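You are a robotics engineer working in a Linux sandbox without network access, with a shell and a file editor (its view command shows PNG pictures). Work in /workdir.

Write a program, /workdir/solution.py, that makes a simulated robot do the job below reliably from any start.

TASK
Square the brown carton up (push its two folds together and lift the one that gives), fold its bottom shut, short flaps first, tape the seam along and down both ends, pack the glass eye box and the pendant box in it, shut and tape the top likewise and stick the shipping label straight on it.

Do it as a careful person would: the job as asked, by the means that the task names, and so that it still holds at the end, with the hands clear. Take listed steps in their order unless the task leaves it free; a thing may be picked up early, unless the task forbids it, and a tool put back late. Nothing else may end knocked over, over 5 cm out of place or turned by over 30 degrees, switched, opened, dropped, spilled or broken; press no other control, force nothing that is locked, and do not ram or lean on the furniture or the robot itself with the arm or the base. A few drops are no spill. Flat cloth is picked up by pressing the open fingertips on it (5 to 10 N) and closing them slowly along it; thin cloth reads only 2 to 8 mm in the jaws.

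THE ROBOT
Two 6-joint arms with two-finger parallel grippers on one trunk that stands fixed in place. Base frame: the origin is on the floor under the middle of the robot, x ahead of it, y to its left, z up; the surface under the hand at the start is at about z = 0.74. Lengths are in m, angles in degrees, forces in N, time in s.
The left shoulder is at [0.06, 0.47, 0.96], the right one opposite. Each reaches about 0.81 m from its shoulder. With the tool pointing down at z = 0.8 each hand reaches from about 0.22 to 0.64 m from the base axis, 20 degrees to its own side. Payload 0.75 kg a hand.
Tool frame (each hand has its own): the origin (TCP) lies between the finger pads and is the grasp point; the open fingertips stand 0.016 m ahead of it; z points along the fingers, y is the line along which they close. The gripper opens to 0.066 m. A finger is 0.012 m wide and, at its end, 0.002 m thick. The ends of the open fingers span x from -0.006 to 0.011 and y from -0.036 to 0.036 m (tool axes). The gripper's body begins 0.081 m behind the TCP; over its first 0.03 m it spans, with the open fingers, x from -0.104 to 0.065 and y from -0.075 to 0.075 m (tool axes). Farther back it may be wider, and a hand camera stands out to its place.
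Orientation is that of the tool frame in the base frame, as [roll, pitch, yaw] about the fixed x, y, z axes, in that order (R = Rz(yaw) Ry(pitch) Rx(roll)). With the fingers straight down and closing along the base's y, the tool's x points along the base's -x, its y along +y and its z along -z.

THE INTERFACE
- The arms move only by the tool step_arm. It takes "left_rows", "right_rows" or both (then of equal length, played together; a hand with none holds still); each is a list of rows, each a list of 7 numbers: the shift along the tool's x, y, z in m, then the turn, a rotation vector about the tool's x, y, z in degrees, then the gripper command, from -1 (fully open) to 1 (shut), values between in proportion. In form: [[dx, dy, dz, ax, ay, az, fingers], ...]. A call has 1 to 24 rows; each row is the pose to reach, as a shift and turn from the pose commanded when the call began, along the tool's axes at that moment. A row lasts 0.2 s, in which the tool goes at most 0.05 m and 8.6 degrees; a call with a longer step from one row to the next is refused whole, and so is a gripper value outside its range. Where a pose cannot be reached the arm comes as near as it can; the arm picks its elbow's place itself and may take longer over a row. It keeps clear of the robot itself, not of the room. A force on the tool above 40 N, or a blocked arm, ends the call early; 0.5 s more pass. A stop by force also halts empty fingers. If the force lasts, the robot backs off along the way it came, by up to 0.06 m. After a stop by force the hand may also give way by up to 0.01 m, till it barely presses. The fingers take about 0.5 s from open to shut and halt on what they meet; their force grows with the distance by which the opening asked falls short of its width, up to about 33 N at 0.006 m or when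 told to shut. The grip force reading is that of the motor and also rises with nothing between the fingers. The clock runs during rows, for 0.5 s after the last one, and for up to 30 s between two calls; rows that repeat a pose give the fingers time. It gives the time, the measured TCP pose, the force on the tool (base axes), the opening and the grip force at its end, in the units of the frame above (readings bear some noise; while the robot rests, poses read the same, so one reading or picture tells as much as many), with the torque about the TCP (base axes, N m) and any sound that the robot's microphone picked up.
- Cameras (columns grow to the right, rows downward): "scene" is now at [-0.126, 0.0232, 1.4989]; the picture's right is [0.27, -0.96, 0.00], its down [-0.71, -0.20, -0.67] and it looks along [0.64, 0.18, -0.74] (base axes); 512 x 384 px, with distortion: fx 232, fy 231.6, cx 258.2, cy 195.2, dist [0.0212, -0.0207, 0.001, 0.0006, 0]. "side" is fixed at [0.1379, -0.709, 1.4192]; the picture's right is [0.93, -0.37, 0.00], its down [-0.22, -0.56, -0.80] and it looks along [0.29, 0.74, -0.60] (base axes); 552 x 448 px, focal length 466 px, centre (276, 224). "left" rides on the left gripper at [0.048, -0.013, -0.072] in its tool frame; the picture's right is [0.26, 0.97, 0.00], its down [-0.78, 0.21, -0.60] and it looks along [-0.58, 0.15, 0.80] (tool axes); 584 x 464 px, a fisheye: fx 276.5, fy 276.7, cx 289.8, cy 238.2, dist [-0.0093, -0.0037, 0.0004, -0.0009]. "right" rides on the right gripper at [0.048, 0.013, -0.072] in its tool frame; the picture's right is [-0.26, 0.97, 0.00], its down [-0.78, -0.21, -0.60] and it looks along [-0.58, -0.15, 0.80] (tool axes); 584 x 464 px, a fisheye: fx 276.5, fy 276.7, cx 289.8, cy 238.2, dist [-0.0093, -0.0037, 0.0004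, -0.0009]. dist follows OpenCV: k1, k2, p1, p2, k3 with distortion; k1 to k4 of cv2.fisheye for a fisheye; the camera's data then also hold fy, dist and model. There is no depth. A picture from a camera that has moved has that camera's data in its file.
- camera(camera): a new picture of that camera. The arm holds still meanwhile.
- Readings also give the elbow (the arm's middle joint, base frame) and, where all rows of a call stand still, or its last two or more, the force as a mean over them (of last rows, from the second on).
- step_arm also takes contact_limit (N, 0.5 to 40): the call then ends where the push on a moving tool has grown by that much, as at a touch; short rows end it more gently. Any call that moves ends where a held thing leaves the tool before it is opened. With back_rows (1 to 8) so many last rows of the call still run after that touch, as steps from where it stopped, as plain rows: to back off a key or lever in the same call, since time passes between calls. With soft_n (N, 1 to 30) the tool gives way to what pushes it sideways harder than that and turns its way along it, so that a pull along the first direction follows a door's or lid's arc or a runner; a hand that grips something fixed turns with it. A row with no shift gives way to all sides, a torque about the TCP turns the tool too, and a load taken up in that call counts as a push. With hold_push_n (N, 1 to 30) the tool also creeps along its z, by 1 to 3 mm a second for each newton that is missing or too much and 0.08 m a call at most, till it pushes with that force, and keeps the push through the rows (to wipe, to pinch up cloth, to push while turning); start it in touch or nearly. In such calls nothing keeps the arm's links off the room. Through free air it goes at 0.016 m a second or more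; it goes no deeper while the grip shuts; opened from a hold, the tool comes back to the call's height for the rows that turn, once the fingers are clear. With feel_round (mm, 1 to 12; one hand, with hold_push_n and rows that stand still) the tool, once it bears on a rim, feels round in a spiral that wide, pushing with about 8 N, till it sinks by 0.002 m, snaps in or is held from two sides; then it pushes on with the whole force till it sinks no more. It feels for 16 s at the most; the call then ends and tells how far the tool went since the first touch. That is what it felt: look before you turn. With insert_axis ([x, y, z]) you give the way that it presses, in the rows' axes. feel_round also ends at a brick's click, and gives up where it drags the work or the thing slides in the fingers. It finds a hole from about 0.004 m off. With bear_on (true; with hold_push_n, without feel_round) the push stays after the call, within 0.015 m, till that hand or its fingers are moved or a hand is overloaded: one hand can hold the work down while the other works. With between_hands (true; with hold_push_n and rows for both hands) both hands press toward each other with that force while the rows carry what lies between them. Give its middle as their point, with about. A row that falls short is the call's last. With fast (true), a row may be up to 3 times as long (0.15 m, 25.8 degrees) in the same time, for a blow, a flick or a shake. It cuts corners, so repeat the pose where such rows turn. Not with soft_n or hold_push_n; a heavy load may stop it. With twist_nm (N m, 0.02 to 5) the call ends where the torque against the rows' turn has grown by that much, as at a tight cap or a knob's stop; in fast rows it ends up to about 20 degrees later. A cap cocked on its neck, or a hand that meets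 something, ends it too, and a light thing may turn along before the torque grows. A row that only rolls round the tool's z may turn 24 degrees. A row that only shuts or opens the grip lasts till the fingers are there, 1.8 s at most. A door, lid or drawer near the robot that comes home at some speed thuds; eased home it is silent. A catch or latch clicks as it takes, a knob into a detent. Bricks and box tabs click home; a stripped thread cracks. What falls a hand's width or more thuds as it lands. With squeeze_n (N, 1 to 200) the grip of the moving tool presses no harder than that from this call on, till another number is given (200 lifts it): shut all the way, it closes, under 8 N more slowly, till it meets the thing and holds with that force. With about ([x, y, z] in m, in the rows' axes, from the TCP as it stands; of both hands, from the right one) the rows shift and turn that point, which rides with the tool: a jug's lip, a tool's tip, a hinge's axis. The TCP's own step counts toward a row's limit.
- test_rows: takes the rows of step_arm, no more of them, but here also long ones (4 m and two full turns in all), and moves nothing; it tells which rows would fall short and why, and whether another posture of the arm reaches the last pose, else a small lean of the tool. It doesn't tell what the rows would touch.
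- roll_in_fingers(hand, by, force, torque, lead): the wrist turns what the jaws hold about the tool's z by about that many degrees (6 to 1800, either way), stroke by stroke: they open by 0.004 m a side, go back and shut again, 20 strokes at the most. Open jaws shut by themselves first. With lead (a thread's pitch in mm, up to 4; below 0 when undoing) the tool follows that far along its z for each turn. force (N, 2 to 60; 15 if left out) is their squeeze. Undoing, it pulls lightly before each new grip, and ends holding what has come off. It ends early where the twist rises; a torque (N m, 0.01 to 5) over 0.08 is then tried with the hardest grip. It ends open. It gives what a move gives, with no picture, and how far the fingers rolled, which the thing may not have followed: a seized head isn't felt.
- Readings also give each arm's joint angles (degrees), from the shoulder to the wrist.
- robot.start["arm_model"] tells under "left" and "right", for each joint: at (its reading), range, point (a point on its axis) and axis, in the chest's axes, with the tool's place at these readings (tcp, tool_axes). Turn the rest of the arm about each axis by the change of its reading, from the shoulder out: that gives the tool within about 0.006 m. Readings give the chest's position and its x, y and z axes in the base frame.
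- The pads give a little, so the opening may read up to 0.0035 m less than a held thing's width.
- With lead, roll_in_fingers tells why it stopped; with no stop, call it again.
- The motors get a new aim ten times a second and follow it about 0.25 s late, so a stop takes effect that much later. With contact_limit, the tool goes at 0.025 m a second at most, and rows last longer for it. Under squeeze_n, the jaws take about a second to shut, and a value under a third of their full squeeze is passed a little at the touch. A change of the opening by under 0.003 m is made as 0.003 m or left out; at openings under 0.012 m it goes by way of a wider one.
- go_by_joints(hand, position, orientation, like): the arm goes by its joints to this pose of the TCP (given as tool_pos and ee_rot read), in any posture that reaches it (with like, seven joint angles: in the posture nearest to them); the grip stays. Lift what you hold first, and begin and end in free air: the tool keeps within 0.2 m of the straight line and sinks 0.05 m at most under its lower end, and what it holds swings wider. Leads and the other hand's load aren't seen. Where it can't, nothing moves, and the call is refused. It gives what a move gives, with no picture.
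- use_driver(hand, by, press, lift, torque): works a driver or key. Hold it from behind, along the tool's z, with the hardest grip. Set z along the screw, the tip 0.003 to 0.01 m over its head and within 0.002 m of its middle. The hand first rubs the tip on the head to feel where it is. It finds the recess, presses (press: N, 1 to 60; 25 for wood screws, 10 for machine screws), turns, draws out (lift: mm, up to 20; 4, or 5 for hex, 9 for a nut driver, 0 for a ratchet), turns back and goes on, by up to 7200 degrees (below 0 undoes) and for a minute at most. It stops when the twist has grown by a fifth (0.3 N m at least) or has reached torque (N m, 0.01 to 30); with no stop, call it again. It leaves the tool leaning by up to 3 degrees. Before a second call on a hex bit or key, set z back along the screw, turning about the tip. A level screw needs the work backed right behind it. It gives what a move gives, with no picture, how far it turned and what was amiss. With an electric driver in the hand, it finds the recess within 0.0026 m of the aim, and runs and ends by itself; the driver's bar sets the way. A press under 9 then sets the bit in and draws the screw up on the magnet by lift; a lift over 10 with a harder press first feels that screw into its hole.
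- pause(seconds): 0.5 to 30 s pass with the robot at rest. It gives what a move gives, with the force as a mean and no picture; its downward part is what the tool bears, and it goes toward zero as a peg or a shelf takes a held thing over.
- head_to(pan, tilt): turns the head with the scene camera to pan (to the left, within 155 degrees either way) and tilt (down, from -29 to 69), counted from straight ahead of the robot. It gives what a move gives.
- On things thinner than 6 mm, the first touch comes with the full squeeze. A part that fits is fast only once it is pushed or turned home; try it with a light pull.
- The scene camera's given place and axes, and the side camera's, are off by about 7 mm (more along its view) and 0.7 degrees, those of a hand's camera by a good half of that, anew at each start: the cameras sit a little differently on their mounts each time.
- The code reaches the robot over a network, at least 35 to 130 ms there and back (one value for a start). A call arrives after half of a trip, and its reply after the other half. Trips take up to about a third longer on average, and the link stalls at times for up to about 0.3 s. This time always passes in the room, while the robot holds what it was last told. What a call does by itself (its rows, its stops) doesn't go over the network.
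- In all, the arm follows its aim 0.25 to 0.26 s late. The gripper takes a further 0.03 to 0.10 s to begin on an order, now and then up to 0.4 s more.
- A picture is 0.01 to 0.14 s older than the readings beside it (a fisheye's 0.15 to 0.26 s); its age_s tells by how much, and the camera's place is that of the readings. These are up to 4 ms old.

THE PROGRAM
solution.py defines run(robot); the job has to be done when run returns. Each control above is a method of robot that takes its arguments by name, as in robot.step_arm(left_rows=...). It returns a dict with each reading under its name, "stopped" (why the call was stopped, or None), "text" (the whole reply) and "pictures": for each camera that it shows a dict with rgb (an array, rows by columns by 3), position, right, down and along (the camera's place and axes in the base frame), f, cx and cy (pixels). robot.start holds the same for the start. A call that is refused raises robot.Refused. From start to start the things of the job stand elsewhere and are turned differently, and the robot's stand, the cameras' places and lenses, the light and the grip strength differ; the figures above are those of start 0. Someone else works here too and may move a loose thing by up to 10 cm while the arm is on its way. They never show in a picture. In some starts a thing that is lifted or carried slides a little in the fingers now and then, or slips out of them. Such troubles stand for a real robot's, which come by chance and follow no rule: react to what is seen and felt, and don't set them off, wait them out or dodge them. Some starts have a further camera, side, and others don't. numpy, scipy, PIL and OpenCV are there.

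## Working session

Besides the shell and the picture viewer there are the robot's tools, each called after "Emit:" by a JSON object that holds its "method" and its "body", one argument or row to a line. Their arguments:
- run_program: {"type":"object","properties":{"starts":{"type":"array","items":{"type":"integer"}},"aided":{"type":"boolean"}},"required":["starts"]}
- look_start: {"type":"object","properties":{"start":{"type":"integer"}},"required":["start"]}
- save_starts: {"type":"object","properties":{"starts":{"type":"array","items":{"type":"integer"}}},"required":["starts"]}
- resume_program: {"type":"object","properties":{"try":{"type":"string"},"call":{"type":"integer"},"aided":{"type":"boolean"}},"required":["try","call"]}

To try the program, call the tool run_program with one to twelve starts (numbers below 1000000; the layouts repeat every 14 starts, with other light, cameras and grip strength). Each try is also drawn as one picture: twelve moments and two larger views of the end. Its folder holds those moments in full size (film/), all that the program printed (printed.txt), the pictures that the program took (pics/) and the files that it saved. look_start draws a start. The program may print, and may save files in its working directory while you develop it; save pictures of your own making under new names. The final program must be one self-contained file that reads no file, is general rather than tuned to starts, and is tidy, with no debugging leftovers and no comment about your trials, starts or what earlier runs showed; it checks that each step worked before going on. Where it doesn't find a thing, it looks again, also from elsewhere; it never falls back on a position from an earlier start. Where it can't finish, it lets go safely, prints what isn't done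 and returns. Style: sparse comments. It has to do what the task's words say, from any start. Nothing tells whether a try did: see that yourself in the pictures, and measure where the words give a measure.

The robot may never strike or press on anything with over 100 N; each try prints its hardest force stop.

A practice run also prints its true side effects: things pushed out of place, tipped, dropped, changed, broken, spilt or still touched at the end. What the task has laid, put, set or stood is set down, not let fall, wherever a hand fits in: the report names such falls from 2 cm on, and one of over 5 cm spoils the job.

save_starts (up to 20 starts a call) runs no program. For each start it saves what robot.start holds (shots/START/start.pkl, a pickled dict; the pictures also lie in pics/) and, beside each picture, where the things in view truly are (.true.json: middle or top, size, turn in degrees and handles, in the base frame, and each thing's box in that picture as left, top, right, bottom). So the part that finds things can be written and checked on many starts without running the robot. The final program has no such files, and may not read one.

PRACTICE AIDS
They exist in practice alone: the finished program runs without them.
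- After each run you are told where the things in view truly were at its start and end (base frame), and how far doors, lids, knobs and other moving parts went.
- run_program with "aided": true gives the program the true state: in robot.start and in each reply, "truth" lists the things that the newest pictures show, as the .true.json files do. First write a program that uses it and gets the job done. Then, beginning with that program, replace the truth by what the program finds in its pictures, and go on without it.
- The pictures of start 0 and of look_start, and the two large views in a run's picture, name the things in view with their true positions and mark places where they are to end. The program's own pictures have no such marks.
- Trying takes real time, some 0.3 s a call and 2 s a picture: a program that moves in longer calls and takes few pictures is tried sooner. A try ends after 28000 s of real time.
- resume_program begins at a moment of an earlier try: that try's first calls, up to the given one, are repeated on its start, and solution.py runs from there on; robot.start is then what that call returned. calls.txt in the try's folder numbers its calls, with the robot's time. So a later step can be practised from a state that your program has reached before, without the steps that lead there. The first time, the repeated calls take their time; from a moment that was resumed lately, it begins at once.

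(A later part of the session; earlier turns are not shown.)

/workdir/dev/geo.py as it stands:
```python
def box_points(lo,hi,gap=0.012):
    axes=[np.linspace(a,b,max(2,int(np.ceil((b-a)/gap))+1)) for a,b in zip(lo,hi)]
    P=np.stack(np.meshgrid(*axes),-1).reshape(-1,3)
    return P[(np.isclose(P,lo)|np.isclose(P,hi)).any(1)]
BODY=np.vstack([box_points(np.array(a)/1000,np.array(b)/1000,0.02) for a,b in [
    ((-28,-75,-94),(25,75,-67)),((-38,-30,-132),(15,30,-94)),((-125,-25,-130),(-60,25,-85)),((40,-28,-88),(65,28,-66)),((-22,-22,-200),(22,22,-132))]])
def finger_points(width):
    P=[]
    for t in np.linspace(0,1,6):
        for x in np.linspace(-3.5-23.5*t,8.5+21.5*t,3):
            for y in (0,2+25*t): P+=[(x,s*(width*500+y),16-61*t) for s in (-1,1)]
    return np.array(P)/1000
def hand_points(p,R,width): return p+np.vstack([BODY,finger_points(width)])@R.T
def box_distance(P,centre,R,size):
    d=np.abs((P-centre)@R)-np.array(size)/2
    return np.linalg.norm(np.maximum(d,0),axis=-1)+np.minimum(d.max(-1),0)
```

```bash
cd /workdir; cat src/z_dev.py src/mk.py src/sub.py src/x1.py; cat lg
```

```text
# ================= dev harness
import pickle, traceback, os
np.set_printoptions(precision=3, suppress=True, linewidth=170)
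LOG = open('log.txt', 'w')
def log(*a): print(*a, file=LOG, flush=True)
class Proxy:
    def __init__(s, robot, n=0, T=None):
        s.r = robot; s.n = n; s.T = dict(T or {}); s.start = s.o = robot.start; s.Refused = robot.Refused; s.upd(s.o); s.dry = type(robot).__name__ == 'Fake'
    def upd(s, o):
        s.o = o
        for t in o.get('truth', []): s.T[t['name']] = t
    def __getattr__(s, k):
        f = getattr(s.r, k)
        def g(**kw):
            s.n += 1; o = f(**kw); s.upd(o); return o
        return g
_play = Rig.play
def play(s, paths, **kw):
    try: return _play(s, paths, **kw)
    finally:
      if s.robot.n>=CFG.get('quiet',0):
        line = f"{s.robot.n} {s.robot.o['clock']:.0f}s"
        for h in paths:
            a = s.arms[h]; p, R = a.true_pose(); i = lambda v: ','.join(str(int(round(x))) for x in v)
            line += f" {h[0]}({i(a.p*1000)}) e{i((p-a.p)*1000)} r{np.linalg.norm(rotvec(R@a.R.T)):.0f} F{i(a.force)} w{a.width*1000:.1f}"
        why = s.robot.o['stopped']
        log(line, s.heard.replace('heard:', '#')[:60], why[:110] if why else '')
Rig.play = play
def true_carton(T, guess):
    g = lambda n: T['brown carton ' + n]
    L, Rr = np.array(g('left wall')['centre']), np.array(g('right wall')['centre'])
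    c = replace(guess, centre=(L + Rr) / 2, az=wrap(heading(Rr - L), 180, guess.az))
    swapped = abs(wrap(c.az - heading(Rr - L))) > 90
    end = 'top' if guess.far_end_shut else 'bottom'
    names = dict(L='left', R='right', F='back' if guess.far_end_shut else 'front', K='front' if guess.far_end_shut else 'back')
    if swapped: names = dict(L=names['R'], R=names['L'], F=names['K'], K=names['F'])
    c.flaps = {k: g(f'{v} {end} flap')['now'] for k, v in names.items()}
    c.shear = g('left wall')['now']
    return c
def true_block(T, n):
    if n == 'label feeder':
        t = T['shipping label']; return Feeder(np.array(t['centre'][:2]), t['yaw'] + 90, LABEL)
    return (Gun if 'gun' in n else Block)(np.array(T[n]['centre'][:2]), T[n]['yaw'], tuple(T[n]['size']))
def show(c): return f"({c.centre[0]*1000:.0f},{c.centre[1]*1000:.0f},{c.centre[2]*1000:.0f}) az{c.az:.1f} sh{c.shear:.1f} " + ' '.join(f'{k}{v:.0f}' for k, v in c.flaps.items())
class TrueEyes:
    def __init__(s, rig): s.rig = rig; s.r = rig.robot
    def snap(s, cam='scene', *info):
        o = s.r.camera(camera=cam)
        if not s.r.dry: pickle.dump((o['pictures'][cam], dict(s.r.T), info, {h: (a.q, a.cal, a.reading, a.width) for h, a in s.rig.arms.items()}), open(f'see{s.r.n:03d}.pkl', 'wb'))
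    def survey(s):
        s.snap(); T = s.r.T; c = T['brown carton']
        carton = Carton(np.array([*c['centre'][:2], TABLE + CARD / 2]), c['yaw'], 90, 0).with_shear(2)
        if 'red tape gun' not in T: s.snap('right')
        return carton, {'gun': true_block(T, 'red tape gun'), 'feeder': true_block(T, 'label feeder'), **{n: true_block(T, n) for n in BOXES}}
    def carton(s, guess):
        s.snap('scene', vars(guess))
        if s.r.dry: return guess
        c = true_carton(s.r.T, guess); log('  SEE', s.r.n, show(c), 'tilt', s.r.T['brown carton']['tilt'])
        if abs(c.shear - guess.shear) > 25 or abs(wrap(s.r.T['brown carton']['tilt'] - 90 + guess.pitch, 180)) > 25: raise Trouble('DEV: carton off')
        if guess.shear == 90: c.shear = 90
        if guess.pitch == 0: c.centre[2] = guess.centre[2]
        return c
    def gun(s, guess):
        s.snap('right'); return true_block(s.r.T, 'red tape gun')
    def box(s, name, guess):
        s.snap('left'); b = true_block(s.r.T, name); b.yaw = wrap(b.yaw, 180, guess.yaw); return b
if CFG.get('truth', True): Eyes = TrueEyes
_touch = Rig.touch_down
def touch(s, hand, **k):
    if not s.robot.dry: return _touch(s, hand, **k)
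    s.shift(hand, -0.008 * Z); return s.arms[hand].tip()[2]
Rig.touch_down = touch
def state(job):
    plain = lambda x: x and (type(x).__name__, vars(x))
    return dict(n=job.rig.robot.n, T=job.rig.robot.T, arms={h: vars(a) for h, a in job.rig.arms.items()}, carton=plain(job.carton), things={k: plain(v) for k, v in job.things.items()},
                more={k: v for k, v in vars(job).items() if k not in ('rig', 'eyes', 'carton', 'things')}, eyes={k: v for k, v in vars(job.eyes).items() if k not in ('rig', 'r', 'robot')})
def run(robot):
    st = pickle.load(open('/workdir/runs/' + CFG['state'], 'rb')) if CFG.get('state') else None
    r = Proxy(robot, *((st['n'], st['T']) if st else ())); job = Job(r); first = CFG.get('first', 0)
    if st:
        mk = lambda x: x and globals()[x[0]](**x[1])
        for h, a in job.rig.arms.items(): vars(a).update(st['arms'][h])
        job.carton = mk(st['carton']); job.things = {k: mk(v) for k, v in st['things'].items()}; vars(job).update(st['more']); vars(job.eyes).update(st['eyes']); first = CFG.get('first', st['step'])
    elif not r.dry and CFG.get('truth', True):
        cal = pickle.load(open('/workdir/dev/cal.pkl', 'rb'))[CFG['start']]
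        for h, a in job.rig.arms.items(): a.cal = cal[h]; a.aim_here()
    if r.dry: robot.job = job
    try:
        steps = job.steps()
        for i in range(first, min(len(steps), CFG.get('last', 99) + 1)):
            log('STEP', i, steps[i][1].__name__)
            if r.dry: robot.step = f'{i}:{steps[i][1].__name__}'
            steps[i][1]()
            pickle.dump(dict(state(job), step=i + 1), open(f'after{i}.pkl', 'wb')); log('SAVED', f'after{i}', 'call', r.n)
        if 'extra' in globals(): extra(job)
    except Exception as e:
        where = [f'{f.name}:{f.lineno}' for f in traceback.extract_tb(e.__traceback__)][1:]
        log('ERROR', repr(e)[:200], *where)
        if r.dry: print('ERROR', robot.step, repr(e)[:200], *where)
#!/usr/bin/env python3
# mk.py key=value ... : dev build into solution.py (start=, state=run/afterN.pkl, first=, last=, extra=file, truth=0, dry=0,1,..)
import sys,os,glob
cfg={}
for a in sys.argv[1:]:
    k,v=a.split('='); cfg[k]=int(v) if v.lstrip('-').isdigit() else v
src=''.join(open(f).read() for f in sorted(glob.glob('/workdir/src/[a-g]_*.py')))
src+=f'\nCFG={cfg!r}\n'+open('/workdir/src/z_dev.py').read()
if 'extra' in cfg: src+=open('/workdir/src/'+cfg['extra']).read()
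open(cfg.get('out','/workdir/solution.py'),'w').write(src)
if 'dry' in cfg:
    for s in (range(14) if cfg['dry']=='all' else str(cfg['dry']).split(',')): os.system(f"python3 /workdir/src/dry.py {s} {cfg.get('out','/workdir/solution.py')}")
def sub(f,a,b,n=1):
    f='/workdir/src/'+f; s=open(f).read(); assert s.count(a)>=1,(f,a); open(f,'w').write(s.replace(a,b) if n==0 else s.replace(a,b,n))
def between(f,a,b,new):
    f='/workdir/src/'+f; s=open(f).read(); i=s.index(a); j=s.index(b,i); open(f,'w').write(s[:i]+new+s[j:])
def extra(job):
    rig=job.rig; r=rig.robot
    def now(tag):
        job.eyes.snap(); t=r.T; log('   ',tag,'sh',t['brown carton left wall']['now'],'tilt',t['brown carton']['tilt']); return t['brown carton left wall']['now']
    for name,lt,rt,rz,lift in (('R30',16,30,0.007,0.015),('Ljaw',None,21,0.002,0.015),('both',None,30,0.007,0.015),('both high',None,30,0.007,0.05)):
        now(name); c=r.T['brown carton']; Q=rot(Z,c['yaw']); foot=np.array([*c['centre'][:2],TABLE])-Q@[0,0.005,0]
        RL=Q@tool(-15,lt) if lt else Q@rot(Y,-12)@tool(90,0); RR=Q@tool(180,rt); g={'left':0,'right':0}
        L=lambda u,z: by_tip(foot+Q@[u,0,z+g['left']]+(0 if lt else -0.033*RL[:,1]),RL,SHUT if lt else OPEN)
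        R=lambda u,z: by_tip(foot+Q@[u,0,z+g['right']],RR,jaws(0.04))
        rig.travel(left=L(-0.12,0.06),right=R(0.305,0.06)); rig.line(step=0.015,left=L(-0.12,0.008),right=R(0.305,0.01))
        g={h:rig.touch_down(h)-TABLE for h in SIDE}
        if not lt: g['left']-=0.033*sin(12)
        lz=0.001 if lt else 0.0035
        rig.line(left=L(-0.12,lz),right=R(0.305,rz-0.003)); rig.line(step=0.004,left=L(-0.103,lz),right=R(0.277,rz-0.003))
        rig.move('right',R(0.275,rz+lift),step=0.003)
        for u in (0.262,0.25,0.238):
            rig.line(step=0.004,right=R(u,rz+lift),left=L(-0.103+(0.275-u)*0.2,lz))
            if now(u)>4 and not r.dry: return
        rig.move('right',R(0.277,rz+lift),step=0.008); rig.move('right',R(0.277,rz),step=0.005); rig.line(left=L(-0.12,0.005),right=R(0.305,0.01)); rig.line(left=L(-0.12,0.06),right=R(0.305,0.06))
#!/bin/bash
# lg [pattern] : newest run's log
d=${RUN:-$(ls -dt /workdir/runs/*/ | head -1)}; echo $d; grep -E "${1:-.}" $d/log.txt | cut -c1-${W:-150} | tail -${N:-200}
```

```bash
cd /workdir; cat src/dry.py; ls dev | head -80; ls runs | tail -12
```

```text
#!/usr/bin/env python3
import sys,os,pickle,json,glob,numpy as np
os.makedirs('/workdir/tmp/dry',exist_ok=True); os.chdir('/workdir/tmp/dry')
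G={'__name__':'__main__'}; exec(compile(open(sys.argv[2]).read(),'solution.py','exec'),G); globals().update({k:v for k,v in G.items() if not k.startswith('__')})
start=int(sys.argv[1]); G['Eyes']=G['TrueEyes']
GUNS={0:(0.474,-0.426,10),1:(0.58,-0.384,-1),3:(0.574,-0.44,9)}
if os.path.exists('/workdir/src/guns.json'): GUNS.update({int(k):v for k,v in json.load(open('/workdir/src/guns.json')).items()})
GP=np.vstack([box_points(np.array([-153,-25,-15]),np.array([-31,-3,15]),20),[(34+54*cos(a),8+54*sin(a),z) for a in range(0,360,20) for z in (-29,29)],[(142.5+11*cos(a),-51.5+11*sin(a),z) for a in range(0,360,45) for z in (-27,27)]])/1000-[0.1425,-0.0515,0.002]
class Fake:
    class Refused(Exception): pass
    def __init__(s):
        s.o=pickle.load(open(f'/workdir/shots/{start}/start.pkl','rb')); s.T={}; s.worst={}; s.step=''
        for f in glob.glob(f'/workdir/shots/{start}/pics/*.true.json'):
            for t in json.load(open(f))['things']: s.T[t['name']]=t
        if 'red tape gun' not in s.T:
            g=GUNS.get(start,GUNS[0]); s.T['red tape gun']={'name':'red tape gun','centre':[g[0],g[1],0.769],'size':[0.307,0.125,0.058],'yaw':g[2]}
        s.raw={h:(np.array(s.o[h+'_tool_pos']),Rotation.from_euler('xyz',s.o[h+'_ee_rot'],degrees=True).as_matrix()) for h in SIDE}; s.g={h:-1 for h in SIDE}; s.n=0
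        if CFG.get('state'):
            st=pickle.load(open('/workdir/runs/'+CFG['state'],'rb')); s.raw={h:a['sent'] for h,a in st['arms'].items()}; s.g={h:a['grip'] for h,a in st['arms'].items()}; s.T.update(st['T']); s.n=st['n']
        s.up={h:bool(CFG.get('state')) and st['arms'][h]['wrist_up'] for h in SIDE}; s.q={h:inverse(h,*s.raw[h],s.up[h]) for h in SIDE}; s.rows=0; s.start=s.read(); s.n-=1
    def read(s,why=None):
        s.n+=1; o=dict(s.o); o.update(stopped=why,text='heard: rip snap',truth=list(s.T.values()),clock=s.rows*0.2+s.n*0.6)
        for h,(p,R) in s.raw.items():
            q=s.q[h]+(s.sag(h) if hasattr(s,'job') else 0); p,R=forward(h,q)[:2]
            o[h+'_tool_pos']=p; o[h+'_ee_rot']=Rotation.from_matrix(R).as_euler('xyz',degrees=True); o[h+'_joint angles']=np.insert(q,2,0); o[h+'_width']=max(0.033*(1-s.g[h]),0.022)
        o['pictures']={c:None for c in('left','right','scene','side')}
        return o
    def sag(s,h):
        tcp,_,e,w=forward(h,s.q[h]); load=sum(k*np.hypot(*(a-shoulder(h))[:2]) for k,a in((8.8,e),(8.8,w),(4.9,tcp))); return np.array([0,0.15+0.1*load,0.5,0,0,0])
    def note(s,k,v,lim):
        if v<lim and v<s.worst.get((s.step,k),(99,))[0]: s.worst[s.step,k]=(v,s.n+1)
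    def step_arm(s,**kw):
        P={}; n=len(kw.get('left_rows') or kw.get('right_rows')); base=dict(s.raw); job=s.job; s.rows+=n
        for i in range(n):
            for h in SIDE:
                if h+'_rows' in kw:
                    r=kw[h+'_rows'][i]; p0,R0=base[h]; p=p0+R0@r[:3]; R=R0@turn(r[3:6]); w=rotvec(s.raw[h][1].T@R)
                    if np.linalg.norm(p-s.raw[h][0])>0.05 or np.linalg.norm(w)>8.6: s.note(h+' ROWLONG',-1,0)
                    s.raw[h]=(p,R); s.g[h]=r[6]; q=inverse(h,p,R,s.up[h])
                    s.note(h+' jump',-np.abs(q-s.q[h]).max(),-22); s.q[h]=q
                    s.note(h+' j6',abs(q[4]),8); s.note(h+' j4',q[2],24); s.note(h+' j5',175-abs(q[3]),6); s.note(h+' j7',175-abs(q[5]),6)
                a=job.rig.arms[h]; p,R=a.pose(s.q[h]+s.sag(h)); P[h]=hand_points(p,R,s.g[h]); w=forward(h,s.q[h])[3]
                held=h=='right' and s.g[h]==1 and any(k in s.step for k in('gun','tape')) and p[2]>0.83 and 'spot' not in s.step
                if held: P[h]=np.vstack([P[h],p+R@ROLLER_IN_HAND+GP@(R@GUN_IN_HAND).T])
                if h+'_rows' not in kw: continue
                s.note(h+' table',(P[h][:,2].min()-0.74)*1000,6); s.note(h+' platform',1000*box_distance(np.vstack([P[h],w-[0,0,0.03]]),[-0.11,0,0.733],np.eye(3),[0.6,1.4,0.2]).min(),10)
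                for k,t in job.things.items():
                    if not(h=='right' and k=='gun' and any(z in s.step for z in('gun','lay'))): s.note(h+' '+k,1000*min(box_distance(P[h],*b).min() for b in t.panels()),8)
                if 'leaflet' in s.T: t=s.T['leaflet']; s.note(h+' leaflet',1000*box_distance(P[h],t['centre'],rot(Z,t['yaw']),t['size']).min(),8)
                if job.carton and CFG.get('cc'): s.note(h+' body-carton',1000*min(box_distance(P[h][:len(HAND_BODY)],*b).min() for b in job.carton.panels()),5)
            if np.linalg.norm(s.raw['left'][0]-s.raw['right'][0])<0.45: s.note('hands',1000*np.linalg.norm(P['left'][:,None]-P['right'],axis=-1).min(),18)
            if 'contact_limit' in kw and i==n*45//100: return s.read(f"stopped in row {i+1} (x): row's line")
        return s.read()
    def go_by_joints(s,hand,position,orientation,like):
        s.up[hand]=like[5]<0; s.raw[hand]=np.array(position),Rotation.from_euler('xyz',orientation,degrees=True).as_matrix(); s.q[hand]=inverse(hand,*s.raw[hand],s.up[hand]); return s.read()
    def camera(s,camera): return s.read()
    def pause(s,seconds): return s.read()
    def head_to(s,**k): return s.read()
f=Fake(); G['run'](f); out={}
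for (st,k),(v,n) in f.worst.items(): out.setdefault(st,[]).append(f'{k.replace("left","L").replace("right","R")}={v:.0f}@{n}')
print(f'[{start}] calls {f.n} t {f.rows*0.2+f.n*0.6:.0f}',*[f"\n  {st}: "+', '.join(v) for st,v in out.items()])
cal.pkl
cam.py
core0.py
core1.py
core2.py
core3.py
dry.py
e0.py
e1.py
e10.py
e11.py
e12.py
e13.py
e14.py
e15.py
e16.py
e17.py
e18.py
e19.py
e2.py
e20.py
e21.py
e22.py
e23.py
e24.py
e25.py
e26.py
e27.py
e28.py
e29.py
e3.py
e4.py
e5.py
e6.py
e7.py
e8.py
e9.py
fit0.py
geo.py
kin.py
l2.sh
last.sh
lg.sh
mk.sh
mont.py
plan.py
046_start1
047_start1
048_start1
049_start1
050_start0
050_start3
051_start0
052_start0
053_start0
054_start0
055_start0
056_start0
```

```bash
cd /workdir; RUN=runs/056_start0 ./lg; ls runs/056_start0 runs/056_start0/pics
```

```text
runs/056_start0
STEP 1 square_up
5 7s l(402,96,876) e-2,-3,2 r0 F-3,2,1 w0.0 r(402,-337,876) e-2,-1,1 r0 F0,0,2 w40.0  
6 8s l(402,96,781) e-4,1,1 r0 F0,0,1 w0.0 r(402,-337,781) e0,-2,2 r0 F1,0,2 w40.0  
7 10s l(402,96,764) e-5,2,-2 r1 F-2,1,1 w0.0 r(402,-337,764) e-1,0,1 r0 F1,1,1 w40.0  
8 10s l(402,96,761) e-5,2,-3 r1 F-2,3,1 w0.0  
9 11s l(402,96,758) e-4,2,-2 r0 F-2,2,2 w0.0  
10 12s l(402,96,755) e-4,2,1 r0 F-3,4,7 w0.0  
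11 13s l(402,96,752) e-4,2,4 r0 F-10,11,16 w0.0  
12 14s r(402,-337,761) e-1,-1,0 r0 F-2,-2,11 w39.4  
13 14s r(402,-337,758) e-1,-1,3 r0 F-5,-2,13 w38.9  
14 15s l(402,93,758) e2,-1,4 r1 F0,1,-1 w0.0 r(402,-335,766) e-3,0,-2 r0 F0,-1,-3 w40.0  
15 17s l(402,76,757) e7,9,-1 r1 F-3,9,3 w0.0 r(402,-307,766) e6,-13,0 r1 F-3,-8,2 w40.0  
16 19s r(402,-305,783) e6,-13,-1 r1 F0,-7,-3 w40.0  
  SEE 17 (432,-116,754) az-90.8 sh2.0 L0 R-0 F0 K0 tilt 2
18 20s l(402,73,757) e12,14,-1 r2 F-4,12,4 w0.0 r(402,-297,783) e8,-19,0 r1 F-2,-11,2 w40.2  
  SEE 19 (434,-114,755) az-90.8 sh6.6 L0 R-0 F0 K0 tilt 0
20 22s l(402,70,757) e17,22,-1 r2 F-5,13,6 w0.0 r(402,-285,783) e9,-27,-3 r2 F-4,-15,2 w40.2  
  SEE 21 (438,-110,754) az-91.4 sh5.8 L0 R-0 F0 K0 tilt 1
22 24s l(402,76,757) e14,14,-1 r2 F6,0,0 w0.0 r(402,-296,824) e6,-11,-1 r2 F0,-4,-2 w40.0  
23 26s r(402,-276,866) e10,-18,-2 r2 F0,-7,-1 w40.2  
24 30s r(402,-307,766) e3,-8,-1 r2 F1,-5,4 w40.0  
25 31s l(402,93,758) e-1,-1,-2 r0 F3,-4,-2 w0.0 r(402,-335,764) e3,0,-1 r0 F4,0,-3 w40.0  
26 33s l(402,76,757) e6,8,0 r1 F-6,12,5 w0.0 r(402,-307,764) e7,-13,-1 r2 F-5,-8,2 w40.0  
27 35s r(402,-305,783) e6,-13,0 r2 F-1,-6,-4 w40.0  
  SEE 28 (444,-115,757) az-87.5 sh8.4 L0 R0 F0 K0 tilt 0
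29 37s l(402,73,757) e10,13,0 r1 F-5,12,7 w0.0 r(402,-291,783) e9,-25,-2 r2 F-4,-14,2 w40.2  
  SEE 30 (448,-114,756) az-87.6 sh7.8 L0 R0 F0 K0 tilt 0
31 38s l(402,70,757) e16,19,0 r2 F-6,16,9 w0.0 r(402,-277,783) e13,-36,-4 r2 F-4,-18,2 w40.2  
  SEE 32 (452,-110,756) az-88.1 sh7.3 L0 R-0 F0 K1 tilt 0
33 41s l(402,76,757) e14,15,-1 r2 F5,0,-2 w0.0 r(402,-296,824) e2,-7,-2 r1 F4,-1,-3 w40.0  
34 43s r(402,-276,866) e4,-9,0 r1 F1,-4,-2 w40.0  
  SEE 35 (448,-96,799) az-88.9 sh32.1 L0 R0 F0 K1 tilt 2
36 44s l(402,91,787) e3,8,-7 r1 F3,-1,-3 w0.0  
37 46s l(402,261,927) e6,-1,0 r0 F4,-2,0 w0.0  
38 51s r(402,-145,939) e1,-3,2 r0 F-4,-5,3 w40.2  
39 55s r(402,-29,904) e1,-3,0 r1 F-4,-6,-1 w40.0  
41 70s r(402,-49,944) e0,-1,-4 r1 F4,5,0 w40.0  
43 78s r(402,-199,1004) e0,0,-2 r0 F4,3,0 w40.0  
44 81s l(300,330,1050) e0,-1,-1 r0 F3,-1,1 w65.9 r(300,-330,1050) e-1,-1,1 r0 F2,2,1 w65.9  
  SEE 45 (391,-71,832) az-101.6 sh58.5 L0 R1 F0 K1 tilt 12
SAVED after1 call 45
STEP 2 <lambda>
47 87s l(233,32,1014) e-2,0,0 r1 F0,2,1 w51.8 r(190,-177,1014) e0,-1,1 r0 F1,1,2 w52.1  
47 87s l(233,32,1014) e-2,0,0 r1 F0,2,1 w51.8 r(190,-177,1014) e0,-1,1 r0 F1,1,2 w52.1  
ERROR Trouble('the right hand cannot reach [ 0.197 -0.177  0.922]') <lambda>:884 stand_up:574 line:281 play:914 play:257 commands:194
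runs/056_start0:
after1.pkl
calls.txt
film
film.png
log.txt
pics
printed.txt
see017.pkl
see019.pkl
see021.pkl
see028.pkl
see030.pkl
see032.pkl
see035.pkl
see045.pkl
solution.py

runs/056_start0/pics:
004_scene.json
004_scene.png
019_scene.json
019_scene.png
021_scene.json
021_scene.png
023_scene.json
023_scene.png
032_scene.json
032_scene.png
034_scene.json
034_scene.png
036_scene.json
036_scene.png
039_scene.json
039_scene.png
052_scene.json
052_scene.png
```

```bash
cd /workdir; cut -c1-90 runs/056_start0/calls.txt | tail -14; ls runs/056_start0/film; cat dev/mont.py
```

```text
34 43.0 s step_arm
35 43.1 s camera
36 44.5 s step_arm
37 46.5 s step_arm
38 51.3 s step_arm
39 55.4 s step_arm
40 68.0 s pause
41 70.4 s step_arm
42 75.8 s step_arm
43 78.2 s step_arm
44 80.7 s step_arm
45 80.8 s camera
46 86.4 s step_arm
47 87.2 s step_arm
00_0s.png
01_10s.png
02_15s.png
03_21s.png
04_30s.png
05_35s.png
06_37s.png
07_39s.png
08_51s.png
09_76s.png
10_81s.png
11_87s.png
#!/usr/bin/env python3
import sys,glob,os
from PIL import Image, ImageDraw
# usage: mont.py out cols scale files...
out,cols,scale=sys.argv[1],int(sys.argv[2]),float(sys.argv[3])
fs=sys.argv[4:]
ims=[]
for f in fs:
    crop=None
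    if '@' in f: f,c=f.split('@'); crop=tuple(map(int,c.split(',')))
    im=Image.open(f).convert('RGB')
    if crop: im=im.crop(crop)
    im=im.resize((int(im.width*scale),int(im.height*scale)),Image.LANCZOS)
    ImageDraw.Draw(im).text((4,4),os.path.basename(f),fill=(255,0,0))
    ims.append(im)
w=max(i.width for i in ims);h=max(i.height for i in ims)
W=Image.new('RGB',(w*min(cols,len(ims)),h*((len(ims)+cols-1)//cols)))
for i,im in enumerate(ims): W.paste(im,((i%cols)*w,(i//cols)*h))
W.save(out)
```

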